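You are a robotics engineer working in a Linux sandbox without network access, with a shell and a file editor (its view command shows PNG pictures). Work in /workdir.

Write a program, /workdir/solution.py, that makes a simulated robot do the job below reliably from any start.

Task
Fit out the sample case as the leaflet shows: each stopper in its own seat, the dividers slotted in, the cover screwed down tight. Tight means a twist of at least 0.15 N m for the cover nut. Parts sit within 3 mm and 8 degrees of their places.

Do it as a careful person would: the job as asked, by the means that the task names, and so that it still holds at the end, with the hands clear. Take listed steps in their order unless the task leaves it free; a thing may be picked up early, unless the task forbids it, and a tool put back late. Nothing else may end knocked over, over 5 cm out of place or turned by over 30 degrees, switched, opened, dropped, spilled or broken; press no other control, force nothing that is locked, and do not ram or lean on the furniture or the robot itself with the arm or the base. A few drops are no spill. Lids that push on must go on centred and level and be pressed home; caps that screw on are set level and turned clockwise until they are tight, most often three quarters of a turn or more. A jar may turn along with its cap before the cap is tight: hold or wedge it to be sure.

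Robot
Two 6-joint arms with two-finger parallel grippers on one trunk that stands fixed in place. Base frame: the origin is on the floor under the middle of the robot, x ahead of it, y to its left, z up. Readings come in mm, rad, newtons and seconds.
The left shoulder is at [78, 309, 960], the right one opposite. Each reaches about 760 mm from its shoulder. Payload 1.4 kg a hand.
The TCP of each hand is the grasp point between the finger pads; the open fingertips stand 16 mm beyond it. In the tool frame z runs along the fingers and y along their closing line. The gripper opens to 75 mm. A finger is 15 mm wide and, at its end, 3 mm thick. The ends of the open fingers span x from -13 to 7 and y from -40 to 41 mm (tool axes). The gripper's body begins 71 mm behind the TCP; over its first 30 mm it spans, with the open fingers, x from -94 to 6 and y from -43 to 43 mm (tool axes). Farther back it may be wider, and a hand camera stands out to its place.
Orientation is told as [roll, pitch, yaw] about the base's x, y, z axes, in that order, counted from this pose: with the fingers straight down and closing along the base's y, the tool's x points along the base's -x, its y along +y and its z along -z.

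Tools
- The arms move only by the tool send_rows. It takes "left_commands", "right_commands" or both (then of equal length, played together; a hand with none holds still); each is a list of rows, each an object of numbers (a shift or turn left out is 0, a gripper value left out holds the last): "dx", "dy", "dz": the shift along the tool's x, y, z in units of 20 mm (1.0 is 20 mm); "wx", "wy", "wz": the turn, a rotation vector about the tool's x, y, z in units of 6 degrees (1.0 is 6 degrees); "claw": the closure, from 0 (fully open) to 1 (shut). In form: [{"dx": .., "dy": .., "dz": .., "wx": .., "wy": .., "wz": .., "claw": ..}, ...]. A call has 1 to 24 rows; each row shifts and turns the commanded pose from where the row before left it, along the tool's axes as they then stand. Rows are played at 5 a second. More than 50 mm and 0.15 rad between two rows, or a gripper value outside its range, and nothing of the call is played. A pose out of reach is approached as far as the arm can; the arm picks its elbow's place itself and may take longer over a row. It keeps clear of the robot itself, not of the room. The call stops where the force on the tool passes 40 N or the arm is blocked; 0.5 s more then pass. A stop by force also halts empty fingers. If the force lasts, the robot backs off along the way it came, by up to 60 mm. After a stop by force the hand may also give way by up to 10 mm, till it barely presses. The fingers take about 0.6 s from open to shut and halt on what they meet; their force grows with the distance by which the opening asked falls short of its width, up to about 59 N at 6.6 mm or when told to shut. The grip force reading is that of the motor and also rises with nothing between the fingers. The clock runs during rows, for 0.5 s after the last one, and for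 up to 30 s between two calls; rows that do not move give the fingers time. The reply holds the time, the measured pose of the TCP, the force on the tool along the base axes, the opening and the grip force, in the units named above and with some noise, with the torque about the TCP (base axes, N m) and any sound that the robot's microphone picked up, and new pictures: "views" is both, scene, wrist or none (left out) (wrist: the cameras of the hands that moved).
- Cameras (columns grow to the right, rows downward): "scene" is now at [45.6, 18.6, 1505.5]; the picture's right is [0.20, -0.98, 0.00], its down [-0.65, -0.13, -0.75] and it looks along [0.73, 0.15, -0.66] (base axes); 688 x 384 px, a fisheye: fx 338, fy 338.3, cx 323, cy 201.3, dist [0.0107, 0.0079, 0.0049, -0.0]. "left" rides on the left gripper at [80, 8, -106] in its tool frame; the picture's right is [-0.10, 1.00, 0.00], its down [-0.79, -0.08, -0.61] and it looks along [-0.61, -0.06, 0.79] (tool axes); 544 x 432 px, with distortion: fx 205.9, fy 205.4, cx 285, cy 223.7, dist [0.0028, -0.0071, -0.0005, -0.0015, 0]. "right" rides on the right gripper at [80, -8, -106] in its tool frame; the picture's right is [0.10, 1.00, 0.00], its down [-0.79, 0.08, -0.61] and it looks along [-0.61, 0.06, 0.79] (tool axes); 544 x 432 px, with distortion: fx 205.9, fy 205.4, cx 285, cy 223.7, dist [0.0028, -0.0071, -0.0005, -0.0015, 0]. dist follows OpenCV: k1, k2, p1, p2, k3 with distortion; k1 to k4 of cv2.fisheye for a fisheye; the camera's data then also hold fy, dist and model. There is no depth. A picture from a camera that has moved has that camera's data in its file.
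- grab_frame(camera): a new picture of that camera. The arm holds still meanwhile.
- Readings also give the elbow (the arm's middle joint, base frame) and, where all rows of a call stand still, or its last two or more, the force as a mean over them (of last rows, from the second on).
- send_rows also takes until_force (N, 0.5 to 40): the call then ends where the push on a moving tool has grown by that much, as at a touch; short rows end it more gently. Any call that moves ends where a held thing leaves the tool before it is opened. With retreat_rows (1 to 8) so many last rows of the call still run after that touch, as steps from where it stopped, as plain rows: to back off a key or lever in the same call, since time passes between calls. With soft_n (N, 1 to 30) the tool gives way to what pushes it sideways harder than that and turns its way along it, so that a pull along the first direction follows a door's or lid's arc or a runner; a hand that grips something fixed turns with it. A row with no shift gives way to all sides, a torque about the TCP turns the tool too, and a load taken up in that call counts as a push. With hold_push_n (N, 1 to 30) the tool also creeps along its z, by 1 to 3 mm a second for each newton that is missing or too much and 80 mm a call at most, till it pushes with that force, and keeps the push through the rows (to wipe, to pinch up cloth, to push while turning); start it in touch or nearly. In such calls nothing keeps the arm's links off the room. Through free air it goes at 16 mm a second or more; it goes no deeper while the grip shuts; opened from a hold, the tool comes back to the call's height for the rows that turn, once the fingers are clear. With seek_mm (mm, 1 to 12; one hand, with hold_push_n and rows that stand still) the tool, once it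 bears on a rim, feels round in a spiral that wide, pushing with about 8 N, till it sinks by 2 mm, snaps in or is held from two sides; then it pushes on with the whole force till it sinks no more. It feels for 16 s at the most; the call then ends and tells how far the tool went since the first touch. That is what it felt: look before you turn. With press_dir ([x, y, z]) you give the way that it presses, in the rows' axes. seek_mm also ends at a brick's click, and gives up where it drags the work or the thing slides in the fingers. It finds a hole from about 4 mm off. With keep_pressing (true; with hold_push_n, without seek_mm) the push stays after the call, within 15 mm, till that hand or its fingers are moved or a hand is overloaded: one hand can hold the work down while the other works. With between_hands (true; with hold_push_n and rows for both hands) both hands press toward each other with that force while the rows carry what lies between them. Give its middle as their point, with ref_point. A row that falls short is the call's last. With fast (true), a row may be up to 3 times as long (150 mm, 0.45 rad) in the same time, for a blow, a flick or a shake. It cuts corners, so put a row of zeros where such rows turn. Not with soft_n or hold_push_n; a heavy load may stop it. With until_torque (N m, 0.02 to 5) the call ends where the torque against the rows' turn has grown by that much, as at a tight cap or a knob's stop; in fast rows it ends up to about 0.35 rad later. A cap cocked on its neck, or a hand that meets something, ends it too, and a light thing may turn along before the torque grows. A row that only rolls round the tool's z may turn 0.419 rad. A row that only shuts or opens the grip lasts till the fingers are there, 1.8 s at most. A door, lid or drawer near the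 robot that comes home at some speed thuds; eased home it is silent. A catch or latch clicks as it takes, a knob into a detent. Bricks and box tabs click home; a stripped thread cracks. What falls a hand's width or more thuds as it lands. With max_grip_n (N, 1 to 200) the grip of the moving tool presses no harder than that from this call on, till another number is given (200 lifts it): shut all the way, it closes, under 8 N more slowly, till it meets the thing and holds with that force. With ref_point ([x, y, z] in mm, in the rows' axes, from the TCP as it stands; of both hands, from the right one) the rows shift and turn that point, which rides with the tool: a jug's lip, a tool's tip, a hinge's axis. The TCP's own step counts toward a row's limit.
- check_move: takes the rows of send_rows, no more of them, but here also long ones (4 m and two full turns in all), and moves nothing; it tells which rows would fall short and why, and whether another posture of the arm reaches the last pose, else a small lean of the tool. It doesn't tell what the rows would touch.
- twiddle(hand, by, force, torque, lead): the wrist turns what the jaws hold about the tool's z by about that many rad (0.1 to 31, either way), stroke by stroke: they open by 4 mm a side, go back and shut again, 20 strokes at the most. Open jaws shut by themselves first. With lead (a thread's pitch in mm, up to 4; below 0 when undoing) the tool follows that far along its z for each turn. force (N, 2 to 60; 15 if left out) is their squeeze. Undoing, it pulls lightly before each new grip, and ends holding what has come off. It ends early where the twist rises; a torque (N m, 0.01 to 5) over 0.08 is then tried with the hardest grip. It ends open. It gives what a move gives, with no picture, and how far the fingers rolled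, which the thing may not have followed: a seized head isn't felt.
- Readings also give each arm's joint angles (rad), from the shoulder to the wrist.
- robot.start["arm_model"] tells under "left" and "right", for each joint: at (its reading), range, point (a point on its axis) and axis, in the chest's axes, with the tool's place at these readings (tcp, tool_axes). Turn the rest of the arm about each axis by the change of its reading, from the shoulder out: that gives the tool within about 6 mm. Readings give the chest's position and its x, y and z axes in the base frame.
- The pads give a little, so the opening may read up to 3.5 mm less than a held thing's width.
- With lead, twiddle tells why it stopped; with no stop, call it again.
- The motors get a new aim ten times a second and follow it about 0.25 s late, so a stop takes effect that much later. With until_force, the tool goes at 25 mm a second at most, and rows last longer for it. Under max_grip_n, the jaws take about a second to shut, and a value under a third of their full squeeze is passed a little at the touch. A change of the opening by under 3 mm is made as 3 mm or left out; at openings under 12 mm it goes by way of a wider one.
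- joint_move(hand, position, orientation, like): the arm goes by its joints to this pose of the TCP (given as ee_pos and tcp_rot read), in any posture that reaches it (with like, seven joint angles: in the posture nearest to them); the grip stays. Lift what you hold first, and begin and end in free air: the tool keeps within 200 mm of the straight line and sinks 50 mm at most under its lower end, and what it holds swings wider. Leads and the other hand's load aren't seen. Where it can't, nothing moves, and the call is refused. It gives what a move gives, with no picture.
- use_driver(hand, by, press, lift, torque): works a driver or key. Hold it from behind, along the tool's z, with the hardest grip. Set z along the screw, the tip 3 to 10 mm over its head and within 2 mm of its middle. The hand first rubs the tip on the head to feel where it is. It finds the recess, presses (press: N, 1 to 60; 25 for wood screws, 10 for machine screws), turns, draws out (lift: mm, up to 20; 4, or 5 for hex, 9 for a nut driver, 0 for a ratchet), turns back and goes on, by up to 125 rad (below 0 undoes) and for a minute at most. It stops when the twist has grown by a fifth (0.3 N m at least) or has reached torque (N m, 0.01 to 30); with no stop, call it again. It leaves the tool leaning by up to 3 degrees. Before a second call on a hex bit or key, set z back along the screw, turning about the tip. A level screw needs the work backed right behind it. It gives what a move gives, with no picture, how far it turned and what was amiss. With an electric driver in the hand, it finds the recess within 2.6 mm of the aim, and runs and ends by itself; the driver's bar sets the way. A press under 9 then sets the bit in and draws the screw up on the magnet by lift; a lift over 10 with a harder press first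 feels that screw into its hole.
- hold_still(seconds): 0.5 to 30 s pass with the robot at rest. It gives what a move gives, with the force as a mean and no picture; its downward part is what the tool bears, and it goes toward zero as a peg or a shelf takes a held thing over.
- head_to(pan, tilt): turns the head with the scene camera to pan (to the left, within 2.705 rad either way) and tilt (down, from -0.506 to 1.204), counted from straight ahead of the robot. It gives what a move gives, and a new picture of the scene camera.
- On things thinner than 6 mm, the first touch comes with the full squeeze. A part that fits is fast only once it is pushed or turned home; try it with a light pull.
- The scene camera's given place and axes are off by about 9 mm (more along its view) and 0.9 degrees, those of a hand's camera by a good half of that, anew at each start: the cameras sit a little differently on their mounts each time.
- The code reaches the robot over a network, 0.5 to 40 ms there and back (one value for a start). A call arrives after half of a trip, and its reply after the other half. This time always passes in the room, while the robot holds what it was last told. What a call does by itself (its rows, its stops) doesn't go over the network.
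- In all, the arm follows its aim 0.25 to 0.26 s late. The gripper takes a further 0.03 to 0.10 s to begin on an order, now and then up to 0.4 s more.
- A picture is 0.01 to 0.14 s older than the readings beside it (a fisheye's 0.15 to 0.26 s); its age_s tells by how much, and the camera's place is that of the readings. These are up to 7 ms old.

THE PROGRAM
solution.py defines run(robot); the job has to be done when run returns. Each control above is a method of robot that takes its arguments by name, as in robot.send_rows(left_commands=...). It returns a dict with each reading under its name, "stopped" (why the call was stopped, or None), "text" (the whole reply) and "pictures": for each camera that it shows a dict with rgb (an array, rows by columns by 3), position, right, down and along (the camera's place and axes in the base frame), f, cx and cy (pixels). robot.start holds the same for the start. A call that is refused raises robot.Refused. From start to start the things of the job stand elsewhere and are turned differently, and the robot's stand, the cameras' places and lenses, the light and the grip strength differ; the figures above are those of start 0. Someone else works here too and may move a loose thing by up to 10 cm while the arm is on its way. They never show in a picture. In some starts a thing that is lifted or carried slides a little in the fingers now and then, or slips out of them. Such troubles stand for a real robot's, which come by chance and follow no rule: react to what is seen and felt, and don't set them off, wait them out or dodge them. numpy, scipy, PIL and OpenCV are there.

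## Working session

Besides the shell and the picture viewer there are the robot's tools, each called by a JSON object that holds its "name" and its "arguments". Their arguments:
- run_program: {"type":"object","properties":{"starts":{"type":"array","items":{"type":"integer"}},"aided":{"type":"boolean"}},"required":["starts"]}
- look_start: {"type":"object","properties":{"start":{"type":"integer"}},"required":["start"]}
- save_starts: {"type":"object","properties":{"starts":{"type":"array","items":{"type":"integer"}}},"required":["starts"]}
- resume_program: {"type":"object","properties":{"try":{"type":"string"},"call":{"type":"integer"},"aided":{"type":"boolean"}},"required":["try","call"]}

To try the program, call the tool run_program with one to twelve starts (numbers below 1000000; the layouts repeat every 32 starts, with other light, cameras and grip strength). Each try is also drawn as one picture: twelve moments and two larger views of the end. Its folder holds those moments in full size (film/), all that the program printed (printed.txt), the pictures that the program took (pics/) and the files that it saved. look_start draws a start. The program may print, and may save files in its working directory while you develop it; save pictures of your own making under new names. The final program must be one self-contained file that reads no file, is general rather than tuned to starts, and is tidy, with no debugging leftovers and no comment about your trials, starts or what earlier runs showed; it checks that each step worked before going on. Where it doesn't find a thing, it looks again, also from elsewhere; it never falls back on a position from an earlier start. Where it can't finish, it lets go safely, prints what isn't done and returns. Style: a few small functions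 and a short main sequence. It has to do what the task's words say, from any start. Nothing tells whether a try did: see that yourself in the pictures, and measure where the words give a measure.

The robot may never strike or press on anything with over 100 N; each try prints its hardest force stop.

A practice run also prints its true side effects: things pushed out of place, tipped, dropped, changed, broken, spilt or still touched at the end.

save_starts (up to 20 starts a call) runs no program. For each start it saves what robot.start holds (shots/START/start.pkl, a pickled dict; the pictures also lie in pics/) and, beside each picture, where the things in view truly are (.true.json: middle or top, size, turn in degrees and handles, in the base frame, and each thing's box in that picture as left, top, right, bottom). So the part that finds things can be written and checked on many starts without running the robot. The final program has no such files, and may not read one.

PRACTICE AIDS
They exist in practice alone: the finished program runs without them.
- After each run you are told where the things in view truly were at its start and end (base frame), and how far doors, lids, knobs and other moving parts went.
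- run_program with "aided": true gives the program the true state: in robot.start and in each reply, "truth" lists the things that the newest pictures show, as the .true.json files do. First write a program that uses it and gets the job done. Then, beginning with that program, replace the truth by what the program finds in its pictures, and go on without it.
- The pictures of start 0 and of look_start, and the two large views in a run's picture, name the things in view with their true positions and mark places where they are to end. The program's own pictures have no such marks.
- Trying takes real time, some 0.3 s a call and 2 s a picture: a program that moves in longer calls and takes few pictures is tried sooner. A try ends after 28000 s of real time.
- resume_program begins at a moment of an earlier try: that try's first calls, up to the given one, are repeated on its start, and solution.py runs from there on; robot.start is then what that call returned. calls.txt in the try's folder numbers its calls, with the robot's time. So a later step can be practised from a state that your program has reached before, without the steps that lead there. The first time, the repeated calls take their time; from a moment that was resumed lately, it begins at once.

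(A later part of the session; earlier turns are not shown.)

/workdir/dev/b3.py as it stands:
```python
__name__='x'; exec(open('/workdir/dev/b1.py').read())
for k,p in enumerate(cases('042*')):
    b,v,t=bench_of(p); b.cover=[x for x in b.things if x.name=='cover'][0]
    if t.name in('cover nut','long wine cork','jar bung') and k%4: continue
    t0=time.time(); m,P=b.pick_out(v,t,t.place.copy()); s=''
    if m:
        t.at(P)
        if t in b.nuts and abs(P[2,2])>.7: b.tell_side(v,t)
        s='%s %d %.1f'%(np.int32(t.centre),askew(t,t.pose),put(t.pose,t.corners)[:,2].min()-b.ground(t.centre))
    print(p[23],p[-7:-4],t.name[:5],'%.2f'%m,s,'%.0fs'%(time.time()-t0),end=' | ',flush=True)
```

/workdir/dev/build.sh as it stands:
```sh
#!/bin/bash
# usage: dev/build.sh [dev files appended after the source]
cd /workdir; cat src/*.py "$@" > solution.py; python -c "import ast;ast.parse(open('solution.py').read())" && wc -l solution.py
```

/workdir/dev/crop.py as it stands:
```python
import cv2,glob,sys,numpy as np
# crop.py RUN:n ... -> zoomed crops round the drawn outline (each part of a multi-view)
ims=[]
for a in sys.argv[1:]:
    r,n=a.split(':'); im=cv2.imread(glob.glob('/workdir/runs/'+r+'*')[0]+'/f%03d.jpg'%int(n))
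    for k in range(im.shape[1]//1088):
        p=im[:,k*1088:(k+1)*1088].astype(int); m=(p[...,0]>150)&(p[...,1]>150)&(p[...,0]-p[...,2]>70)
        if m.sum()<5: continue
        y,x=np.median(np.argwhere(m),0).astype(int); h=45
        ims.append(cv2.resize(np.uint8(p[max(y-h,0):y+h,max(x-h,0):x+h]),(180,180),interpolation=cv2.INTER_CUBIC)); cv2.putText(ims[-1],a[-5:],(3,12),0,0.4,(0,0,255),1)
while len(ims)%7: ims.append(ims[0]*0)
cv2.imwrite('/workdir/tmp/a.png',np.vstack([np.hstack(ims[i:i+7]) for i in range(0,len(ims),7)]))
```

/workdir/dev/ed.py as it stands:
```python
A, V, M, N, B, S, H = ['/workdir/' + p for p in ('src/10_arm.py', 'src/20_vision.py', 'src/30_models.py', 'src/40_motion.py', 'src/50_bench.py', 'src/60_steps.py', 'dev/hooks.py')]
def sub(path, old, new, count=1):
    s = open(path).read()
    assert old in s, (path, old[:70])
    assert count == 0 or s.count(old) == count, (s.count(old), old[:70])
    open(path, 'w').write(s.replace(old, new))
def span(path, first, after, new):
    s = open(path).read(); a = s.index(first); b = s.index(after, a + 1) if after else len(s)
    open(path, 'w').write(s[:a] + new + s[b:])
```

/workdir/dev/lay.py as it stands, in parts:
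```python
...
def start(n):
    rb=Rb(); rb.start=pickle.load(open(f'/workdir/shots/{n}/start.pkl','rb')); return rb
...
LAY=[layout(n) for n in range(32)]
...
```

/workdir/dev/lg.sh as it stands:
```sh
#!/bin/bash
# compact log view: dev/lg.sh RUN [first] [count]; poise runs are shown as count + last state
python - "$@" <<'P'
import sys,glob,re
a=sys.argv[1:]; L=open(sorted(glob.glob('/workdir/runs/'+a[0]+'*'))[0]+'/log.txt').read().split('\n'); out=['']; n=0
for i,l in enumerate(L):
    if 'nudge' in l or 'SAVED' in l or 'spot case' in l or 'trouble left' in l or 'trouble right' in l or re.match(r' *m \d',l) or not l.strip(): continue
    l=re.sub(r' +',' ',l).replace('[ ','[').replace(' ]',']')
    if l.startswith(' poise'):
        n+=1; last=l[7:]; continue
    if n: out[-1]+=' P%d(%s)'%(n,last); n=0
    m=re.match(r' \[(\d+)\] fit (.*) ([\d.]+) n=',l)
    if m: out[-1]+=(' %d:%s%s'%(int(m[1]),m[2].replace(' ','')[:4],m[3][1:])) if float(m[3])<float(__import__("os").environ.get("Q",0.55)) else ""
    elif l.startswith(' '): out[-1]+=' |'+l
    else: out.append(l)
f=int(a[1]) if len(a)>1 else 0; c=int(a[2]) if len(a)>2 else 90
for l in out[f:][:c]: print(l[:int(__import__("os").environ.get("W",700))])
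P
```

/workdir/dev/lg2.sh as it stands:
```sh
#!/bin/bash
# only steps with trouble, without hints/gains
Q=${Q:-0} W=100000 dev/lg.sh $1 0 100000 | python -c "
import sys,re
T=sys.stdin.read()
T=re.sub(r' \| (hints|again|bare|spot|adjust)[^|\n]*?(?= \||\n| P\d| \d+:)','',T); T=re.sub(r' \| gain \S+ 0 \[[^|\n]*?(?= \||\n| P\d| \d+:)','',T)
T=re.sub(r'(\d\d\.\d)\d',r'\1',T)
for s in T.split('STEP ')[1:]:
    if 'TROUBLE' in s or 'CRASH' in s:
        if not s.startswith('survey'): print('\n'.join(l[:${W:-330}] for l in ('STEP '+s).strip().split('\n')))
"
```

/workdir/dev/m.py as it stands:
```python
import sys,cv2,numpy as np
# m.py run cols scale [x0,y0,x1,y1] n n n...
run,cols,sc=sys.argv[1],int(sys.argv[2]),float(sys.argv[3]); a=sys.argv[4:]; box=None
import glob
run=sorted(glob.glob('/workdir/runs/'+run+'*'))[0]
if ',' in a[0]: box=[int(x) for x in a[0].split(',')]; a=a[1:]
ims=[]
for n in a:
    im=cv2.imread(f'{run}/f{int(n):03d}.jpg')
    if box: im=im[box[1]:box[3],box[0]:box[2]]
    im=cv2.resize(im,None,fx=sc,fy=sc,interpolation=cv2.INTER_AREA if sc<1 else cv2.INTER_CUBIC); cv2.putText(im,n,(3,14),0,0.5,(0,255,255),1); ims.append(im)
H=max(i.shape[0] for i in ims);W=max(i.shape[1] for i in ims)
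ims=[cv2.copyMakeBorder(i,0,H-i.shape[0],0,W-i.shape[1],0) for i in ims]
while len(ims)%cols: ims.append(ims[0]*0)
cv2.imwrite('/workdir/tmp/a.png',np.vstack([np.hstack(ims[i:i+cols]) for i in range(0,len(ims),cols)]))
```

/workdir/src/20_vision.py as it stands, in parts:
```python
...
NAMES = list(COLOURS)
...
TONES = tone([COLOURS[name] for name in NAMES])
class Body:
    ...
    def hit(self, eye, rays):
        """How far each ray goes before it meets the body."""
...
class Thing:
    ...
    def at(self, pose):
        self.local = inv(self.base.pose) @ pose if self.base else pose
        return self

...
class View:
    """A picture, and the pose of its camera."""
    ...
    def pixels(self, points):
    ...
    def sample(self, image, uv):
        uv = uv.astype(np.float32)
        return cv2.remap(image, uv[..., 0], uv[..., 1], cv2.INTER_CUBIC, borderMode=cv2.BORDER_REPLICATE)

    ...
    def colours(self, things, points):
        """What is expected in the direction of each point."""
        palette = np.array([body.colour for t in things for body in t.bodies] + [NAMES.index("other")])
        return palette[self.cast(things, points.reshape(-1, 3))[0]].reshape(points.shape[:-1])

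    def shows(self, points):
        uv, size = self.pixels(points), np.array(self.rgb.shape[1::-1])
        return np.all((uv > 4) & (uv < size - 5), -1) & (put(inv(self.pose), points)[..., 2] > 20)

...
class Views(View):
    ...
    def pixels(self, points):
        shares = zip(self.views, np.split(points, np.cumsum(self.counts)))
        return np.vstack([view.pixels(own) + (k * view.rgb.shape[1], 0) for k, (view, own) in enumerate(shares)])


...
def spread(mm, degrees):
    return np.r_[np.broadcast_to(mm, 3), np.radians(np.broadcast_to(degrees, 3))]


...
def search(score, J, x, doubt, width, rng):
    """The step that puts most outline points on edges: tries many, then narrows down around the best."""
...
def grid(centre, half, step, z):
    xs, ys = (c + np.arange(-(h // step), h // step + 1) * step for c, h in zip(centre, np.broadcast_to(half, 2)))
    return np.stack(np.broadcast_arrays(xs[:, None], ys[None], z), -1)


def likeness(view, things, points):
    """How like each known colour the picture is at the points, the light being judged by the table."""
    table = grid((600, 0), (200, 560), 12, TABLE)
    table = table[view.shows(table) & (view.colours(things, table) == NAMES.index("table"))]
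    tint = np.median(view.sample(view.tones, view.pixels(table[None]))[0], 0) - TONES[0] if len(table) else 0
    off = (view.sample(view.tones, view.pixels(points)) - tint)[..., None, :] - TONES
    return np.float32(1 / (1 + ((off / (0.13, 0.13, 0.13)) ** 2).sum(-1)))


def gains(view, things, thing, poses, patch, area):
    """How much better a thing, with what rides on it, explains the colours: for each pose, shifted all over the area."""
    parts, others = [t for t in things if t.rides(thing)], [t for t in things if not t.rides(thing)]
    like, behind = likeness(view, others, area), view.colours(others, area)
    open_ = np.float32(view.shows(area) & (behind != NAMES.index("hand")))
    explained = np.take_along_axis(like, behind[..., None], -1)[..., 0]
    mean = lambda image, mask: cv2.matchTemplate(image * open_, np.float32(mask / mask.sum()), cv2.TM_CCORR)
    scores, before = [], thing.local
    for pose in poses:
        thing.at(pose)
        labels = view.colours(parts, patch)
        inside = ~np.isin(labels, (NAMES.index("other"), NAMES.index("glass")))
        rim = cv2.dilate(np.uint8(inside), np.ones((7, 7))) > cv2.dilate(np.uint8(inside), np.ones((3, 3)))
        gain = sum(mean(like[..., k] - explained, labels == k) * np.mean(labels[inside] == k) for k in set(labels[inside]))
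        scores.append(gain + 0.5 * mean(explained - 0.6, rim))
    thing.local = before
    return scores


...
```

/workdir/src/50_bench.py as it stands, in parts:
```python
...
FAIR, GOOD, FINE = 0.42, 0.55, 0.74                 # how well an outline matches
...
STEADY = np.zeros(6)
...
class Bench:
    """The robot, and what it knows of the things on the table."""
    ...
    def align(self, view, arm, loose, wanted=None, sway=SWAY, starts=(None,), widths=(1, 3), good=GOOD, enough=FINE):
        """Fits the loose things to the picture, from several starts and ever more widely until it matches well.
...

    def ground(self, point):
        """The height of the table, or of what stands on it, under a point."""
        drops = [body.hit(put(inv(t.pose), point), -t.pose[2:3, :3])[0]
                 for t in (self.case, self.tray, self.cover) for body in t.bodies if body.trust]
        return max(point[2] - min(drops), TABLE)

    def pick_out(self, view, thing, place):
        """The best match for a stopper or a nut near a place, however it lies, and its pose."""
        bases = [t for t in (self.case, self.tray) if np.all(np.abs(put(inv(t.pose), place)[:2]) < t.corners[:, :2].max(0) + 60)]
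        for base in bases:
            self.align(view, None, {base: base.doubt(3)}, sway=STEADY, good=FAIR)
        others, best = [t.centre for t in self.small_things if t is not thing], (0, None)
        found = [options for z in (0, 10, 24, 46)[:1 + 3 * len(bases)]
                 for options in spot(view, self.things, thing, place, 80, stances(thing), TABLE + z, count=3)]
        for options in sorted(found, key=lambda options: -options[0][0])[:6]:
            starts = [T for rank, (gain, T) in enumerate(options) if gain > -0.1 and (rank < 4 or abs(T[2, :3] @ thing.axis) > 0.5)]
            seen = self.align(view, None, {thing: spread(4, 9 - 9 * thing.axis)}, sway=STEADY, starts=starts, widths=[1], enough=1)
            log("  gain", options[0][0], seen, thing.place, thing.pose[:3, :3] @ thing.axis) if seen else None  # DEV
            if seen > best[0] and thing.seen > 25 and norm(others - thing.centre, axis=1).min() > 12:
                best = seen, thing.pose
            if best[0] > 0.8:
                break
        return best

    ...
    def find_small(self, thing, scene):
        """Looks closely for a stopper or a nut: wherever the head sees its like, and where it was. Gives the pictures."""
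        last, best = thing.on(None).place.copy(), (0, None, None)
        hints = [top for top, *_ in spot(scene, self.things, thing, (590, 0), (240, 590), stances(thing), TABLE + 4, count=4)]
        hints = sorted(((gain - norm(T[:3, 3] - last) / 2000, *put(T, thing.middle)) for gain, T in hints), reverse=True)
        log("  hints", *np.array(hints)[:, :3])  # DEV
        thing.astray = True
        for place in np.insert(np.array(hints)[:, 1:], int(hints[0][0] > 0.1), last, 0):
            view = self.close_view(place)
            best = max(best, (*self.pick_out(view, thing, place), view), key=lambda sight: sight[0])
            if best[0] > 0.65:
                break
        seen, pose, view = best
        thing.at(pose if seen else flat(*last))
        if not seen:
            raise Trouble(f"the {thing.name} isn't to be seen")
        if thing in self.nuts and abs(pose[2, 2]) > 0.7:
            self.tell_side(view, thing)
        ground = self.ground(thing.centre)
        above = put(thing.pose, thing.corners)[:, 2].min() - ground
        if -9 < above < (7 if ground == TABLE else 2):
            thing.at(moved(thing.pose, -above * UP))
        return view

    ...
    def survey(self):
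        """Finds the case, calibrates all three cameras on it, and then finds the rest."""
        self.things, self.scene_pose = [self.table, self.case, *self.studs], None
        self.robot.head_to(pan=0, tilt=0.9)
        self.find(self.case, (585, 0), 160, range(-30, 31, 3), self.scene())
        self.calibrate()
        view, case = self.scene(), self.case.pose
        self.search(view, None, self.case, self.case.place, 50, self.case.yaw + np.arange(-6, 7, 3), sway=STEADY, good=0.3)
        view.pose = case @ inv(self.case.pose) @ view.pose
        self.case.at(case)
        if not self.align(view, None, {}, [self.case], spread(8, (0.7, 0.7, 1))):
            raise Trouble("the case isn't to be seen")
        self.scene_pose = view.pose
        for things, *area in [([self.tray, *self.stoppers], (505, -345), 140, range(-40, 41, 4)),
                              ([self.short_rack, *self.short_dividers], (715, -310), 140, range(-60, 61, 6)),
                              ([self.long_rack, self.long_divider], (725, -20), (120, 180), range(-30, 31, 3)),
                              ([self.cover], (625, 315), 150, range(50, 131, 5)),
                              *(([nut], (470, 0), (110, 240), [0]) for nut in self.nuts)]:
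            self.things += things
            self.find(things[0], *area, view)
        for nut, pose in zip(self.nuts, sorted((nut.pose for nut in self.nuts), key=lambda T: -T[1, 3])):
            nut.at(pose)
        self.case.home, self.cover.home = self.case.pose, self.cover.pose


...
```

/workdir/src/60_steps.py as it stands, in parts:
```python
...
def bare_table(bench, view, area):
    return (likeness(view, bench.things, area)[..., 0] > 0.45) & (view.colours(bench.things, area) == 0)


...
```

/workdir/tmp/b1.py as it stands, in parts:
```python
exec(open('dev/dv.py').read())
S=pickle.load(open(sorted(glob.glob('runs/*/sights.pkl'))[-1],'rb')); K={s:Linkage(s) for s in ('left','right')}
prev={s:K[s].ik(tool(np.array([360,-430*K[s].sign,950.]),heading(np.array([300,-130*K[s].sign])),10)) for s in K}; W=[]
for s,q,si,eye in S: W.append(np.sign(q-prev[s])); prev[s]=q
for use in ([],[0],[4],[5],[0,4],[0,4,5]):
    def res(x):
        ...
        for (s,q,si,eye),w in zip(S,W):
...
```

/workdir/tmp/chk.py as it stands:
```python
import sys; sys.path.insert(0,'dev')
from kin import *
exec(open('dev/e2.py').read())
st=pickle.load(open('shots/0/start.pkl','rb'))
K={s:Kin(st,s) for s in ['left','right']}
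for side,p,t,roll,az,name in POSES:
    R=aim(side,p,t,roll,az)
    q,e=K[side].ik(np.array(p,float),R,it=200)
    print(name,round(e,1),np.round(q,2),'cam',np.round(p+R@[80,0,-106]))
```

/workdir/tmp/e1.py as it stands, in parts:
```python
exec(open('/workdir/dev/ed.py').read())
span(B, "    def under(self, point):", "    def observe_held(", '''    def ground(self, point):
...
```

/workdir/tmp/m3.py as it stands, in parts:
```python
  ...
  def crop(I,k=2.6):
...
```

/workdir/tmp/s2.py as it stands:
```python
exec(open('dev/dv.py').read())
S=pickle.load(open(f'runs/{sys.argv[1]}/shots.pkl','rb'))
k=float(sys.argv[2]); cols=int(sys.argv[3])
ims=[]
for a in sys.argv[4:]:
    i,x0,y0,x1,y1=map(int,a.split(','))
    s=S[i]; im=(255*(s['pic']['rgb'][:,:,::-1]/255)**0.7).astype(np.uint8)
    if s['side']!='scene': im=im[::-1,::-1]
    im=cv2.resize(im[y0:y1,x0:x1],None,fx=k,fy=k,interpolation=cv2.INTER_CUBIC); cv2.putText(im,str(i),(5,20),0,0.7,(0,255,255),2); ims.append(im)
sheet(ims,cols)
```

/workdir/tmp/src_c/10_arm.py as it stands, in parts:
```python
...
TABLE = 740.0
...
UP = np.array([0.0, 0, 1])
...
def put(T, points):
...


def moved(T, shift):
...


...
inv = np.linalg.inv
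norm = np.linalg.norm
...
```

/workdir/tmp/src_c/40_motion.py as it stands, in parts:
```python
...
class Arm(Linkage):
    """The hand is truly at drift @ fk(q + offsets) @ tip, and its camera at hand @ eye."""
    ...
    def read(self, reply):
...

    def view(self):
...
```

View /workdir/tmp/a.png

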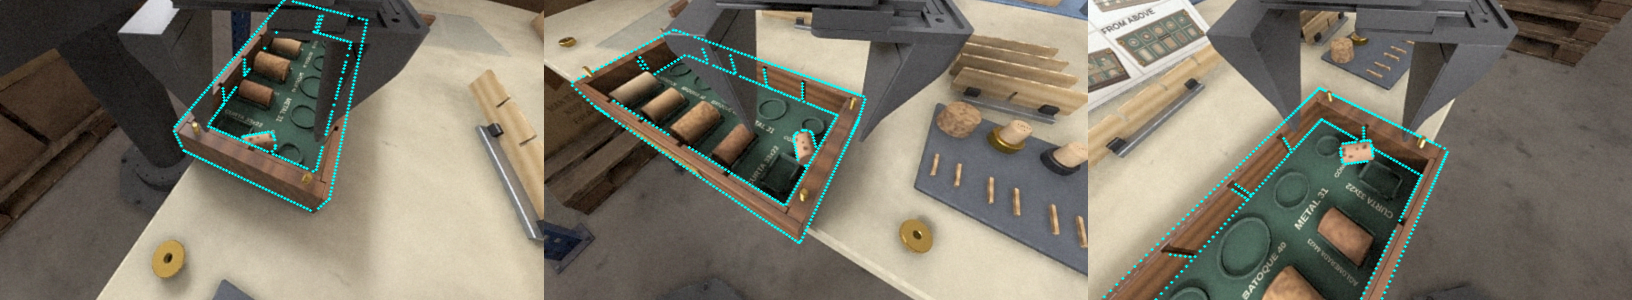

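```bash
cd /workdir; cat > tmp/e2.py <<'E'
exec(open('/workdir/dev/ed.py').read())
span(V, "def likeness(", "def gains(", '''def likeness(view, things, points):
    """How like each known colour the picture is at the points, the light being judged by the table;
    what colour is expected there, and how well that explains the picture."""
    near = lambda off: np.float32(1 / (1 + ((off / 0.13) ** 2).sum(-1)))
    table = grid((600, 0), (200, 560), 12, TABLE)
    table = table[view.shows(table) & (view.colours(things, table) == NAMES.index("table"))]
    tint = np.median(view.sample(view.tones, view.pixels(table[None]))[0], 0) - TONES[0] if len(table) else 0
    tones, expected = view.sample(view.tones, view.pixels(points)) - tint, view.colours(things, points)
    usual = np.array([np.median(tones[expected == k], 0) if k in expected else own for k, own in enumerate(TONES)])
    return near(tones[..., None, :] - TONES), expected, np.maximum(near(tones - TONES[expected]), near(tones - usual[expected]))


''')
sub(V, '''    like, behind = likeness(view, others, area), view.colours(others, area)
''', '''    like, behind, explained = likeness(view, others, area)
''')
sub(V, '''    explained = np.take_along_axis(like, behind[..., None], -1)[..., 0]
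''', '')
sub(S, '''    return (likeness(view, bench.things, area)[..., 0] > 0.45) & (view.colours(bench.things, area) == 0)
''', '''    like, expected, _ = likeness(view, bench.things, area)
    return (like[..., 0] > 0.45) & (expected == 0)
''')
span(B, "    def ground(self, point):", "    def pick_out(", '''    def clearance(self, thing):
        """How high a thing is above what lies under its middle."""
        drops = [body.hit(put(inv(t.pose), thing.centre), -t.pose[2:3, :3])[0]
                 for t in (self.case, self.tray, self.cover) for body in t.bodies if body.trust]
        return put(thing.pose, thing.corners)[:, 2].min() - max(thing.centre[2] - min(drops), TABLE)

''')
sub(B, "if seen > best[0] and thing.seen > 25 and norm(others - thing.centre, axis=1).min() > 12:", "if seen > best[0] and thing.seen > 25 and self.clearance(thing) > -6 and norm(others - thing.centre, axis=1).min() > 12:")
sub(B, '''        ground = self.ground(thing.centre)
        above = put(thing.pose, thing.corners)[:, 2].min() - ground
        if -9 < above < (7 if ground == TABLE else 2):
            thing.at(moved(thing.pose, -above * UP))
''', '''        if self.clearance(thing) < 3:
            thing.at(moved(thing.pose, -self.clearance(thing) * UP))
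''')
sub(B, "[self.case], spread(8, (0.7, 0.7, 1))):", "[self.case], spread(8, (0.7, 0.7, 1)), good=FAIR):")
sub('dev/b3.py', "put(t.pose,t.corners)[:,2].min()-b.ground(t.centre)", "b.clearance(t)")
sub('dev/b3.py', "s='%s %d %.1f'%(np.int32(t.centre),askew", "s='%d %.0f'%(askew")
sub('dev/b3.py', ",'%.0fs'%(time.time()-t0)", "")
E
python tmp/e2.py; timeout 570 python dev/b3.py; cat dev/s2.py
```

```text
2 188 cover 0.91 176 -3 | 2 215 cover 0.91 177 -2 | 2 251 cover 0.86 3 1 | 2 315 long  0.98 0 -1 | 2 401 short 0.90 12 -2 | 2 411 short 0.94 5 -2 | 2 420 short 0.96 4 -1 | 2 424 short 0.00  | 2 430 short 0.94 5 -1 | 4 065 cover 0.85 1 1 | 4 114 cover 0.91 2 1 | 4 135 cover 0.00  | 4 209 fat s 0.98 0 0 | 4 250 short 0.92 0 -2 | 4 255 short 0.93 0 -1 | 4 260 short 0.66 0 -2 | 4 263 short 0.00  | 4 268 short 0.88 1 -1 | 4 273 short 0.94 0 -1 | 4 279 short 0.00  | 5 087 cover 0.63 4 1 | 5 117 cover 0.62 2 -0 | 5 133 cover 0.00  | 5 212 natur 0.90 0 -0 | 5 227 natur 0.84 1 -1 | 8 109 cover 0.69 1 1 | 8 210 dark  0.73 12 2 | 8 216 dark  0.82 15 0 | 8 277 wood- 0.83 111 0 | 8 283 wood- 0.87 111 1 | 8 290 wood- 0.68 110 3 | 8 301 wood- 0.75 109 3 | 8 313 wood- 0.59 72 3 | 8 319 wood- 0.00  | 8 325 wood- 0.00  | 8 326 wood- 0.00  | 8 328 wood- 0.00  | 8 337 wood- 0.83 1 5 | 8 382 jar b 0.94 94 -1 | 8 445 taper 0.88 0 -1 | exec(open('/workdir/dev/dv.py').read())
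import sys
def make(weak, thr, avg):
    def edges(self, points, out, inside, outside, reach):
        uv = self.pixels(points)
        along = self.pixels(points + np.cross(out, points - self.pose[:3, 3]) * 0.002) - uv
        along /= norm(along, axis=1)[:, None]
        normal = along[:, ::-1] * [1, -1]
        normal *= np.sign(((self.pixels(points + 0.3 * out) - uv) * normal).sum(1))[:, None]
        line = uv[:, None] + normal[:, None] * np.arange(-reach - 1, reach + 2)[:, None]
        tones = np.mean([self.sample(self.tones, line + k * along[:, None]) for k in avg], 0)
        change, wanted = tones[:, 2:] - tones[:, :-2], TONES[outside] - TONES[inside]
        size, any_ = norm(wanted, axis=1)[:, None], norm(change, axis=2)
        rise = np.maximum(np.einsum("nlc,nc->nl", change, wanted / size), 0) ** 2 / (any_ + 1e-3)
        peak = lambda r: (r / (np.maximum(r, np.maximum(np.roll(r, 1, 1), np.roll(r, -1, 1))) + 1e-6)) ** 3
        strong = np.tanh((rise / (0.3 * size + 0.02)) ** 2) * peak(rise)
        against = np.minimum(np.einsum("nlc,nc->nl", change[..., 1:], wanted[:, 1:] / (norm(wanted[:, 1:], axis=1)[:, None] + 0.1)), 0)
        e = np.maximum(any_ + 1.5 * against, 0)
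        return uv, normal, np.maximum(strong, weak * np.tanh((e / thr) ** 2) * peak(e))
    return edges
V = {'old': (0, 1, (0,)), 'a': (0.4, 0.06, (-1.5, 0, 1.5))}
files = sorted(sum((glob.glob(f'/workdir/runs/{r}*/d*.pkl') for r in sys.argv[1].split(',')), []))
rng = np.random.default_rng(1); rows = []
for f in files:
    v, T, loose, wanted, hand, sway = undump(f)
    if not loose: continue
    first = next(iter(loose)); cam = v.pose; st = [t.local for t in T]
    size = norm(first.corners, axis=1).max()
    if size > 60 and len(rows) % 2: 
        rows.append(None); continue
    shifts = [np.zeros(3)] + [d * np.array([np.cos(a), np.sin(a), 0]) for d, a in zip((18, 30, 45), rng.uniform(0, 7, 3))]
    line = ''
    for name, par in V.items():
        View.edges = make(*par); ms = []; p0 = None
        for s in shifts:
            v.pose = cam
            for t, l in zip(T, st): t.local = l
            first.at(moved(first.pose, s)); before = first.place.copy()
            m = fit(v, T, loose, wanted, hand, sway)
            if p0 is None: p0 = first.place.copy(); m0 = m; d0 = norm(p0 - before)
            elif norm(first.place - p0) > 5: ms.append(m)
        line += ' | %.2f (%.1f) %.2f' % (m0, d0, max(ms, default=0))
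    print('%s:%s %-10s %s %3d' % (f.split('/')[-2][:3] + f.split('/')[-2][9:], f[-7:-4], first.name[:10], 'S' if hand is None else 'H' if first.base is hand else ' ', sum(t.seen for t in wanted)) + line); rows.append(1)
```

```bash
cd /workdir; ls dev | tr '\n' ' '; ls shots | wc -l; head -c 1500 dev/lay.py; grep -l "start.pkl" dev/*.py
```

```text
b1.py b2.py b3.py ba.py base.py build.sh cal.py chk.py crop.py dv.py e1.py e2.py e3.py e4.py e5.py e6.py e7.py e8.py ed.py full.py hooks.py k1.py k2.py kin.py lay.py lg.sh lg2.sh m.py mont.py old_arm.py r1.py r2.py r3.py s1.py s2.py vis.py x1.py x10.py x2.py x3.py x4.py x5.py x6.py x7.py x8.py x9.py x_drop.py x_ring.py zoom.py 32
exec(open('/workdir/dev/dv.py').read())
import json
class Rb: pass
def start(n):
    rb=Rb(); rb.start=pickle.load(open(f'/workdir/shots/{n}/start.pkl','rb')); return rb
def layout(n):
    tr={}
    for f in glob.glob(f'/workdir/shots/{n}/**/*.true.json',recursive=True):
        d=json.load(open(f)); d=d if isinstance(d,list) else d.get('things',d)
        for t in d: tr.setdefault(t['name'],{})[tuple(t['centre'])]=t
    one=lambda k:list(tr[k].values())[0]
    P=lambda k:flat(*one(k)['centre'][:2],740,one(k)['yaw']+90)
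    c=(np.array(one('plastic-top stopper')['centre'])+one('short wine cork')['centre'])/2
    sd=np.array(sorted(tr['short divider']))
    yaw=one('short divider')['yaw']+90; r=sd[0]+54*np.array([np.cos(np.radians(yaw)),np.sin(np.radians(yaw)),0])
    return dict(case=P('sample case'),long=P('long divider'),tray=flat(c[0],c[1],740,one('jar bung')['yaw']+90),short=flat(r[0],r[1],740,yaw),n=len(sd))
LAY=[layout(n) for n in range(32)]
if __name__=='__main__':
    for n,L in enumerate(LAY): print(n,' '.join('%s(%4.0f,%4.0f,%3.0f)'%(k,*L[k][:2,3],heading(L[k][:,0])) for k in ('case','long','tray','short')),L['n'])
dev/cal.py
dev/lay.py
```

```bash
cd /workdir; cat > dev/b4.py <<'E'
__name__='x'; exec(open('/workdir/dev/lay.py').read())
Arm.sync=lambda s:None
R=[]
for n in range(int(sys.argv[1]),32,2):
    rb=start(n); b=Bench(rb); L=LAY[n]; v=View(rb.start['pictures']['scene']); b.things=[b.table,b.case,*b.studs]
    m=[b.search(v,None,b.case,(585,0),160,range(-30,31,3),sway=STEADY,good=.2)]; e=[norm(b.case.place-L['case'][:3,3])/4]
    v.pose=L['case']@inv(b.case.pose)@v.pose; b.case.at(L['case']); m.append(b.align(v,None,{},[b.case],spread(8,(.7,.7,1)),good=.2))
    for things,k,*area in [([b.tray,*b.stoppers],'tray',(505,-345),140,range(-40,41,4)),([b.short_rack,*b.short_dividers],'short',(715,-310),140,range(-60,61,6)),([b.long_rack,b.long_divider],'long',(725,-20),(120,180),range(-30,31,3)),([b.cover],0,(625,315),150,range(50,131,5)),*(([t],0,(470,0),(110,240),[0]) for t in b.nuts)]:
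        b.things+=things; m.append(b.search(v,None,things[0],*area,sway=STEADY,good=.2))
        if k: e.append(norm(things[0].place-L[k][:3,3]))
    R.append(m)
    if min(m)<.56 or max(e)>10: print(n,np.array(m),np.int32(e),flush=True)
print('median',np.median(R,0))
E
(timeout 570 python dev/b4.py 0 > tmp/o0 2>&1 &  timeout 570 python dev/b4.py 1 > tmp/o1 2>&1; wait); cat tmp/o0 tmp/o1
```

```text
2 [0.47 0.46 0.9  0.75 0.64 0.34 0.76 0.82 0.   0.  ] [7 2 4 3]
4 [0.29 0.37 0.93 0.81 0.32 0.   0.82 0.   0.   0.  ] [2 0 1 3]
6 [0.46 0.44 0.92 0.92 0.29 0.27 0.65 0.57 0.34 0.49] [ 3  4  2 79]
8 [0.62 0.64 0.92 0.74 0.59 0.24 0.82 0.77 0.78 0.71] [4 3 4 1]
10 [0.41 0.39 0.9  0.71 0.35 0.29 0.76 0.61 0.34 0.  ] [ 7  2  4 10]
12 [0.48 0.45 0.91 0.75 0.62 0.   0.8  0.65 0.   0.  ] [1 1 2 2]
14 [0.36 0.34 0.48 0.77 0.22 0.   0.81 0.   0.   0.  ] [ 1  1  2 93]
16 [0.45 0.39 0.94 0.75 0.5  0.26 0.77 0.57 0.   0.  ] [4 1 3 2]
18 [0.43 0.43 0.64 0.65 0.35 0.   0.8  0.8  0.   0.  ] [0 1 2 4]
20 [0.55 0.8  0.94 0.83 0.67 0.83 0.8  0.75 0.76 0.7 ] [1 1 3 0]
22 [0.42 0.38 0.61 0.5  0.35 0.   0.8  0.8  0.   0.  ] [  4   1   2 104]
24 [0.37 0.35 0.92 0.78 0.26 0.24 0.79 0.65 0.   0.  ] [ 2  2  3 64]
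26 [0.52 0.53 0.82 0.78 0.77 0.53 0.76 0.79 0.76 0.7 ] [4 3 4 0]
28 [0.49 0.49 0.89 0.87 0.24 0.33 0.75 0.82 0.   0.  ] [ 2  1  1 59]
30 [0.51 0.52 0.82 0.89 0.44 0.21 0.8  0.73 0.5  0.  ] [2 2 1 0]
median [0.46 0.44 0.9  0.77 0.39 0.25 0.79 0.74 0.   0.  ]
1 [0.48 0.47 0.88 0.85 0.51 0.33 0.8  0.72 0.   0.  ] [5 2 1 1]
3 [0.58 0.58 0.91 0.74 0.65 0.62 0.76 0.71 0.65 0.53] [7 1 3 1]
5 [0.43 0.4  0.88 0.83 0.75 0.   0.77 0.77 0.   0.  ] [3 3 6 6]
7 [0.4  0.39 0.94 0.82 0.25 0.   0.77 0.8  0.   0.  ] [ 0  2  4 20]
9 [0.42 0.45 0.9  0.77 0.   0.29 0.77 0.77 0.   0.  ] [   3    1    1 1038]
11 [0.33 0.34 0.79 0.61 0.23 0.   0.82 0.68 0.   0.  ] [  5   1   3 112]
15 [0.47 0.45 0.91 0.82 0.23 0.   0.77 0.8  0.69 0.  ] [ 5  4  4 41]
17 [0.52 0.48 0.94 0.85 0.45 0.   0.77 0.82 0.   0.  ] [3 2 1 4]
19 [0.49 0.48 0.87 0.8  0.66 0.56 0.76 0.78 0.57 0.87] [4 4 3 3]
21 [0.54 0.57 0.94 0.76 0.46 0.28 0.76 0.75 0.7  0.  ] [3 1 2 2]
23 [0.47 0.43 0.87 0.85 0.57 0.56 0.82 0.76 0.   0.  ] [2 5 5 2]
27 [0.39 0.37 0.69 0.48 0.38 0.   0.81 0.69 0.   0.  ] [5 4 7 4]
29 [0.5  0.48 0.9  0.75 0.44 0.24 0.81 0.77 0.77 0.  ] [2 3 2 1]
31 [0.42 0.42 0.9  0.73 0.42 0.21 0.82 0.76 0.   0.  ] [1 2 3 2]
median [0.48 0.46 0.9  0.79 0.46 0.26 0.77 0.77 0.   0.  ]
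```

```bash
cd /workdir
dev/build.sh dev/hooks.py dev/full.py; python dev/chk.py
```

```text
1998 solution.py
unused: ['extra', 'load', 'os', 'renew', 'snap', 'spy', 'truth']
unused methods: []
```

{"name": "run_program", "arguments": {"starts": [39,59,58,51], "aided": true}}

```text
start 39: the program ran to its end; ended at 1067 s after 798 calls; force stops 0; side effects: none; picture: runs/043_start39/film.png
truly, at the start (base frame, mm): sample case middle [566.0, 14.0, 770.0], turned -93.0 degrees; long wine cork middle [477.0, -414.0, 760.0], turned -99.0 degrees; natural wine cork middle [501.0, -263.0, 760.0], turned -99.0 degrees; fat sparkling cork middle [470.0, -465.0, 763.0], turned -99.0 degrees; dark granule cork middle [493.0, -313.0, 759.0], turned -99.0 degrees; short wine cork middle [485.0, -364.0, 759.0], turned -99.0 degrees; plastic-top stopper middle [556.0, -375.0, 764.0], turned -99.0 degrees; wood-top stopper middle [541.0, -476.0, 765.0], turned -99.0 degrees; jar bung middle [572.0, -274.0, 760.0], turned -99.0 degrees; metal-top stopper middle [564.0, -324.0, 764.0], turned -99.0 degrees; tapered flask cork middle [549.0, -425.0, 764.0], turned -99.0 degrees; long divider middle [723.0, 39.0, 766.0], turned -96.0 degrees; short divider middle [709.0, -335.0, 766.0], turned -72.0 degrees; short divider middle [743.0, -324.0, 766.0], turned -72.0 degrees; short divider middle [778.0, -313.0, 766.0], turned -72.0 degrees; short divider middle [812.0, -301.0, 766.0], turned -72.0 degrees
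truly, at the end (base frame, mm): sample case middle [442.0, -3.0, 770.0], turned -93.0 degrees; long wine cork middle [412.0, 121.0, 761.0], turned -93.0 degrees; natural wine cork middle [411.0, 60.0, 760.0], turned -93.0 degrees; fat sparkling cork middle [406.0, -3.0, 763.0], turned -93.0 degrees; dark granule cork middle [404.0, -60.0, 760.0], turned -93.0 degrees; short wine cork middle [401.0, -121.0, 759.0], turned -93.0 degrees; plastic-top stopper middle [483.0, 115.0, 764.0], turned -71.0 degrees; wood-top stopper middle [480.0, 55.0, 765.0], turned -62.0 degrees; jar bung middle [476.0, -4.0, 761.0], turned -103.0 degrees; metal-top stopper middle [474.0, -65.0, 765.0], turned -103.0 degrees; tapered flask cork middle [470.0, -124.0, 765.0], turned -103.0 degrees; long divider middle [442.0, -2.0, 766.0], turned -93.0 degrees; short divider middle [708.0, -359.0, 766.0], turned -17.0 degrees; short divider middle [742.0, -332.0, 766.0], turned -17.0 degrees; short divider middle [754.0, -298.0, 766.0], turned -17.0 degrees; short divider middle [774.0, -267.0, 766.0], turned -17.0 degrees
Trouble: the fingers don't get down to the long divider.
Trouble: the short divider isn't where it was.
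Trouble: the short divider isn't where it was.
Trouble: the short divider isn't where it was.
Trouble: the short divider isn't where it was.
Trouble: the short divider isn't where it was.
Trouble: the fingers don't get down to the short divider.
Trouble: the short divider isn't where it was.
Trouble: the short divider isn't where it was.
Not done: a short divider slotted in; a short divider slotted in; a short divider slotted in; a short divider slotted in; the short rack turned back; the cover laid on; a nut screwed tight; a nut screwed tight; a nut screwed tight; a nut screwed tight; the case pushed back

start 59: the program ran to its end; ended at 1493 s after 1147 calls; force stops 0; side effects: none; picture: runs/043_start59/film.png
truly, at the start (base frame, mm): sample case middle [587.0, 6.0, 770.0], turned -93.0 degrees; long wine cork middle [444.0, -374.0, 760.0], turned -86.0 degrees; natural wine cork middle [434.0, -222.0, 760.0], turned -86.0 degrees; fat sparkling cork middle [447.0, -425.0, 763.0], turned -86.0 degrees; dark granule cork middle [437.0, -273.0, 759.0], turned -86.0 degrees; short wine cork middle [440.0, -324.0, 759.0], turned -86.0 degrees; plastic-top stopper middle [512.0, -319.0, 764.0], turned -86.0 degrees; wood-top stopper middle [519.0, -421.0, 765.0], turned -86.0 degrees; jar bung middle [506.0, -217.0, 760.0], turned -86.0 degrees; metal-top stopper middle [509.0, -268.0, 764.0], turned -86.0 degrees; tapered flask cork middle [516.0, -370.0, 764.0], turned -86.0 degrees; long divider middle [721.0, -41.0, 766.0], turned -80.0 degrees; short divider middle [676.0, -289.0, 766.0], turned -88.0 degrees; short divider middle [711.0, -287.0, 766.0], turned -88.0 degrees; short divider middle [747.0, -286.0, 766.0], turned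 -88.0 degrees; short divider middle [783.0, -284.0, 766.0], turned -88.0 degrees
truly, at the end (base frame, mm): sample case middle [446.0, 3.0, 770.0], turned -93.0 degrees; long wine cork middle [417.0, 125.0, 761.0], turned -93.0 degrees; natural wine cork middle [415.0, 67.0, 760.0], turned -93.0 degrees; fat sparkling cork middle [412.0, 5.0, 763.0], turned -93.0 degrees; dark granule cork middle [407.0, -56.0, 760.0], turned -93.0 degrees; short wine cork middle [405.0, -116.0, 759.0], turned -93.0 degrees; plastic-top stopper middle [488.0, 121.0, 765.0], turned -55.0 degrees; wood-top stopper middle [485.0, 61.0, 766.0], turned -74.0 degrees; jar bung middle [481.0, 1.0, 760.0], turned -94.0 degrees; metal-top stopper middle [478.0, -59.0, 764.0], turned -94.0 degrees; tapered flask cork middle [474.0, -118.0, 765.0], turned -93.0 degrees; long divider middle [446.0, 3.0, 766.0], turned -93.0 degrees; short divider middle [718.0, -333.0, 766.0], turned -20.0 degrees; short divider middle [721.0, -295.0, 766.0], turned -20.0 degrees; short divider middle [713.0, -260.0, 776.0], turned -15.0 degrees; short divider middle [451.0, 93.0, 766.0], turned -3.0 degrees
Trouble: the fingers don't get down to the long divider.
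Trouble: the fingers don't get down to the long divider.
Trouble: the fingers don't get down to the long divider.
Trouble: the right arm can't reach [ 708. -228.  795.].
Trouble: the fingers don't get down to the short divider.
Trouble: the fingers don't get down to the short divider.
Trouble: the short divider doesn't go into its slots.
Trouble: the right arm was stopped: stopped in row 6 (right hand): the held thing left the tool; the commanded pose is now the measured one.
The short divider has fallen out of the fingers.
Trouble: the short divider isn't to be seen.
CRASH

start 58: the program ran to its end; ended at 3188 s after 2160 calls; force stops 0; side effects: show nut on the floor; picture: runs/043_start58/film.png
truly, at the start (base frame, mm): sample case middle [603.0, 9.0, 770.0], turned -89.0 degrees; long wine cork middle [472.0, -414.0, 760.0], turned -90.0 degrees; natural wine cork middle [473.0, -261.0, 760.0], turned -90.0 degrees; fat sparkling cork middle [472.0, -465.0, 763.0], turned -90.0 degrees; dark granule cork middle [472.0, -312.0, 759.0], turned -90.0 degrees; short wine cork middle [472.0, -363.0, 759.0], turned -90.0 degrees; plastic-top stopper middle [544.0, -363.0, 764.0], turned -90.0 degrees; wood-top stopper middle [544.0, -465.0, 765.0], turned -90.0 degrees; jar bung middle [545.0, -261.0, 760.0], turned -90.0 degrees; metal-top stopper middle [544.0, -312.0, 764.0], turned -90.0 degrees; tapered flask cork middle [544.0, -414.0, 764.0], turned -90.0 degrees; long divider middle [748.0, -54.0, 766.0], turned -100.0 degrees; short divider middle [668.0, -314.0, 766.0], turned -96.0 degrees; short divider middle [703.0, -318.0, 766.0], turned -96.0 degrees; short divider middle [739.0, -322.0, 766.0], turned -96.0 degrees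; short divider middle [775.0, -326.0, 766.0], turned -96.0 degrees
truly, at the end (base frame, mm): sample case middle [583.0, 8.0, 770.0], turned -88.0 degrees; long wine cork middle [544.0, 125.0, 761.0], turned -89.0 degrees; natural wine cork middle [547.0, 66.0, 760.0], turned -88.0 degrees; fat sparkling cork middle [547.0, 5.0, 763.0], turned -89.0 degrees; dark granule cork middle [549.0, -53.0, 760.0], turned -89.0 degrees; short wine cork middle [551.0, -113.0, 759.0], turned -89.0 degrees; wood-top stopper middle [617.0, 68.0, 766.0], turned -78.0 degrees; long divider middle [583.0, 8.0, 766.0], turned -88.0 degrees; short divider middle [586.0, -82.0, 766.0], turned -178.0 degrees; short divider middle [581.0, 98.0, 766.0], turned -178.0 degrees; case cover middle [583.0, 8.0, 799.0], turned -88.0 degrees; cover nut middle [642.0, -148.0, 796.0], turned -89.0 degrees; cover nut middle [430.0, 705.0, 6.0], turned -65.0 degrees; cover nut middle [532.0, -151.0, 796.0], turned -63.0 degrees; stopper board middle [508.0, -363.0, 746.0], turned -90.0 degrees
Trouble: the short divider isn't where it was.
Trouble: the fingers don't get down to the short divider.
Trouble: the fingers don't get down to the short divider.
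Trouble: the left arm was stopped: stopped in row 5 (left hand): the held thing left the tool; the commanded pose is now the measured one.
The cover has fallen out of the fingers.
Trouble: the left arm was stopped: stopped in row 6 (left hand): the held thing left the tool; the commanded pose is now the measured one.
The cover nut has fallen out of the fingers.
Trouble: the cover nut isn't to be seen.
Trouble: the cover nut isn't to be seen.
Trouble: the cover nut isn't to be seen.
Trouble: the cover nut isn't to be seen.
Trouble: the cover nut isn't to be seen.
Trouble: the cover nut isn't to be seen.
Trouble: the cover nut isn't to be seen.
Not done: a nut screwed tight

start 51: the program ran to its end; ended at 3358 s after 2336 calls; force stops 0; side effects: none; picture: runs/043_start51/film.png
truly, at the start (base frame, mm): sample case middle [577.0, 6.0, 770.0], turned -89.0 degrees; long wine cork middle [445.0, -394.0, 760.0], turned -88.0 degrees; natural wine cork middle [440.0, -242.0, 760.0], turned -88.0 degrees; fat sparkling cork middle [447.0, -445.0, 763.0], turned -88.0 degrees; dark granule cork middle [442.0, -292.0, 759.0], turned -88.0 degrees; short wine cork middle [444.0, -343.0, 759.0], turned -88.0 degrees; plastic-top stopper middle [515.0, -341.0, 764.0], turned -88.0 degrees; wood-top stopper middle [519.0, -443.0, 765.0], turned -88.0 degrees; jar bung middle [512.0, -239.0, 760.0], turned -88.0 degrees; metal-top stopper middle [514.0, -290.0, 764.0], turned -88.0 degrees; tapered flask cork middle [517.0, -392.0, 764.0], turned -88.0 degrees; long divider middle [755.0, -12.0, 766.0], turned -93.0 degrees; short divider middle [649.0, -337.0, 766.0], turned -103.0 degrees; short divider middle [684.0, -345.0, 766.0],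 turned -103.0 degrees; short divider middle [720.0, -353.0, 766.0], turned -103.0 degrees; short divider middle [755.0, -361.0, 766.0], turned -103.0 degrees
truly, at the end (base frame, mm): sample case middle [557.0, 9.0, 770.0], turned -87.0 degrees; long wine cork middle [516.0, 128.0, 761.0], turned -87.0 degrees; natural wine cork middle [519.0, 69.0, 760.0], turned -87.0 degrees; fat sparkling cork middle [522.0, 10.0, 763.0], turned -87.0 degrees; dark granule cork middle [525.0, -51.0, 760.0], turned -87.0 degrees; short wine cork middle [527.0, -112.0, 759.0], turned -87.0 degrees; plastic-top stopper middle [587.0, 131.0, 765.0], turned -67.0 degrees; wood-top stopper middle [589.0, 71.0, 765.0], turned -59.0 degrees; metal-top stopper middle [595.0, -49.0, 764.0], turned -88.0 degrees; long divider middle [557.0, 9.0, 766.0], turned -87.0 degrees; short divider middle [562.0, -81.0, 766.0], turned -177.0 degrees; short divider middle [553.0, 100.0, 766.0], turned -177.0 degrees; case cover middle [556.0, 8.0, 799.0], turned -87.0 degrees; cover nut middle [604.0, 170.0, 796.0], turned -129.0 degrees; cover nut middle [495.0, 164.0, 796.0], turned -136.0 degrees; cover nut middle [620.0, -146.0, 796.0], turned -91.0 degrees
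Trouble: the fingers don't get down to the long divider.
Trouble: the long divider is being moved.
Trouble: the fingers don't get down to the long divider.
Trouble: the fingers don't get down to the long divider.
Trouble: the fingers don't get down to the long divider.
Trouble: the fingers don't get down to the short divider.
Trouble: the fingers don't get down to the short divider.
Trouble: the right arm can't reach [ 647. -368.  842.].
Trouble: the left arm was stopped: stopped in row 6 (left hand): the held thing left the tool; the commanded pose is now the measured one.
The cover has fallen out of the fingers.
Trouble: the right arm was stopped: stopped in row 6 (right hand): the held thing left the tool; the commanded pose is now the measured one.
The cover nut has fallen out of the fingers.
Trouble: the fingers didn't get the cover nut.
Trouble: the fingers didn't get the cover nut.
Trouble: the fingers don't get down to the cover nut.
The case is fitted out and its cover is screwed down.
```

```bash
cd /workdir; cat > dev/lg3.sh <<'E'
#!/bin/bash
# dev/lg3.sh RUN from-pattern [count] [skip]
Q=${Q:-0} W=100000 dev/lg.sh $1 0 100000 | python -c "
import sys,re
T=sys.stdin.read()
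T=re.sub(r' \| (hints|again|bare|spot|adjust${X:+|$X})[^|\n]*?(?= \||\n| P\d| \d+:)','',T)
T=re.sub(r'(\d\d\d)\.\d*',r'\1',T); T=re.sub(r'(\d\d\.\d)\d',r'\1',T)
L=T[T.index('$2'):].split('\n')[${4:-0}:][:${3:-30}]
print('\n'.join(l[:${W:-260}] for l in L))
"
E
chmod +x dev/lg3.sh; W=200 dev/lg3.sh 043_start39 "STEP put_long" 40
```

```text
STEP put_long_divider long divider 687 call 522 real 615 | rack [715 56.8 740] -4.55 [0.01 -0.46 8.] [-0. -2.3 -0.]
hook right 74.1 [0.34 0.73 -0.59] 42 [-62.1 15.2 0.] P1(1.97 1.00 h 25.1) | rack [697 58.4 740] -27.6 [0.02 -1.67 8.] [-0. -4.91 -0.]
long divider right [0. 0.69 -0.72] 712 P8(1.52 0.74 h 7.1)
TROUBLE the fingers don't get down to the long divider 727 | [267] trouble scene | rack [700 60.3 740] -27.1 [0.07 -3.73 8.01] [-0. -3.9 -0.]
long divider right [0.04 0.67 -0.74] 746 P2(0.46 0.97 h 0.8) | gripped 3.10 [1.73 0.73 0.88]
try 771 P6(0.27 0.60 h 5.0) | low [-2.1 -1.9 -4.6] [-1.4 -1.8 6.2] | A | s [-0.9 1.3 -5.1] [-2.1 1.5 4.2] | B | s [-2.2 1.7 -8.] [-2.8 1.8 0.1] | s [-2.3 1.8 -8.] [-2. 1.9 0.2] | s [4.7 1.6 -4.3] [-2.
try 790 P3(0.53 0.44 h 7.4) | low [-0.6 -1.9 -4.7] [-1.3 -1.7 7.4] | A | s [-0.2 0.2 -6.4] [-1.7 0.4 4.2] | B | s [-1.7 0.1 -10.] [-2.7 0.2 0.1] | s [-1.4 0.4 -10.2] [-2.2 0.5 0.2] | s [0.8 0.4 -6.7] 
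STEP turn_back long rack 813 call 622 real 771 | off home 22.4 [-16.1 7.6 0.] P2(2.35 1.82 h 16.3) | off home 7.79 [9.69 -3. 0.]
STEP put_short_divider short divider 836 call 634 real 785
fork 30 [763 -299 740] 19.7 P3(1.90 1.71 h 16.8) | turned [767 -269 740] 49.4 3.10 [0.95 -0. 180] | dragged 21 [750 -297 740] 76.1 [743 -309 740] 76.7
fork 0 [750 -297 740] 76.1 P2(0.87 0.61 h 23.3) | turned [749 -297 740] 76.0 3.10 [-1.31 0. 180] | dragged 21 [749 -298 740] 75.3 [733 -299 740] 73.7
fork 0 [749 -298 740] 75.3
TROUBLE the short divider isn't where it was 892 | [343] trouble scene
fork 0 [749 -294 740] 76.3 P2(0.34 0.69 h 19.3) | turned [749 -297 740] 75.4 3.10 [0.51 -0. 180] | dragged 21 [749 -299 740] 74.4 [733 -299 740] 73.7
short divider right [-0.04 0.69 -0.72] 922
TROUBLE the short divider isn't where it was 927 | [369] trouble scene
short divider right [-0.04 0.69 -0.72] 938
TROUBLE the short divider isn't where it was 945 | [389] trouble scene
short divider right [-0.04 0.69 -0.72] 958
TROUBLE the short divider isn't where it was 966 | [409] trouble scene
short divider right [-0.04 0.69 -0.72] 978
TROUBLE the short divider isn't where it was 986 | [429] trouble scene
short divider right [-0.04 0.69 -0.72] 999 P6(1.76 1.11 h 10.8)
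TROUBLE the fingers don't get down to the short divider 1018 | [453] trouble scene
short divider right [-0.04 0.69 -0.72] 1028
TROUBLE the short divider isn't where it was 1036 | [465] trouble scene
short divider right [-0.04 0.69 -0.72] 1046
TROUBLE the short divider isn't where it was 1056 | [479] trouble scene
END 1066 real 1008
```

```bash
cd /workdir; f=$(ls -d runs/043_start39*)/log.txt; grep -E "\[(26[0-6]|33[4-9]|34[0-2]|36[0-8]|44[4-9]|45[0-2])\] fit" $f | tr '\n' ' ' | sed 's/  */ /g; s/fit [a-z ]*//g'; python dev/m.py 043_start39 3 0.55 150,100,950,720 266 342 368 452
```

```text
 [260] 0.61 n=221 [261] 0.83 n=219 [262] 0.69 n=94 [263] 0.84 n=98 [264] 0.89 n=108 [265] 0.79 n=98 [266] 0.80 n=97 [334] 0.46 n=288 [335] 0.50 n=287 [336] 0.74 n=320 [337] 0.45 n=309 [338] 0.45 n=310 [339] 0.68 n=339 [340] 0.67 n=338 [341] 0.41 n=340 [342] 0.42 n=345 [360] 0.47 n=287 [361] 0.72 n=315 [362] 0.69 n=309 [363] 0.42 n=303 [364] 0.51 n=310 [365] 0.58 n=353 [366] 0.52 n=360 [367] 0.36 n=363 [368] 0.41 n=375 [444] 0.44 n=262 [445] 0.15 n=406 [446] 0.57 n=352 [447] 0.42 n=366 [448] 0.41 n=363 [449] 0.61 n=368 [450] 0.62 n=368 [451] 0.39 n=357 [452] 0.42 n=350 
```

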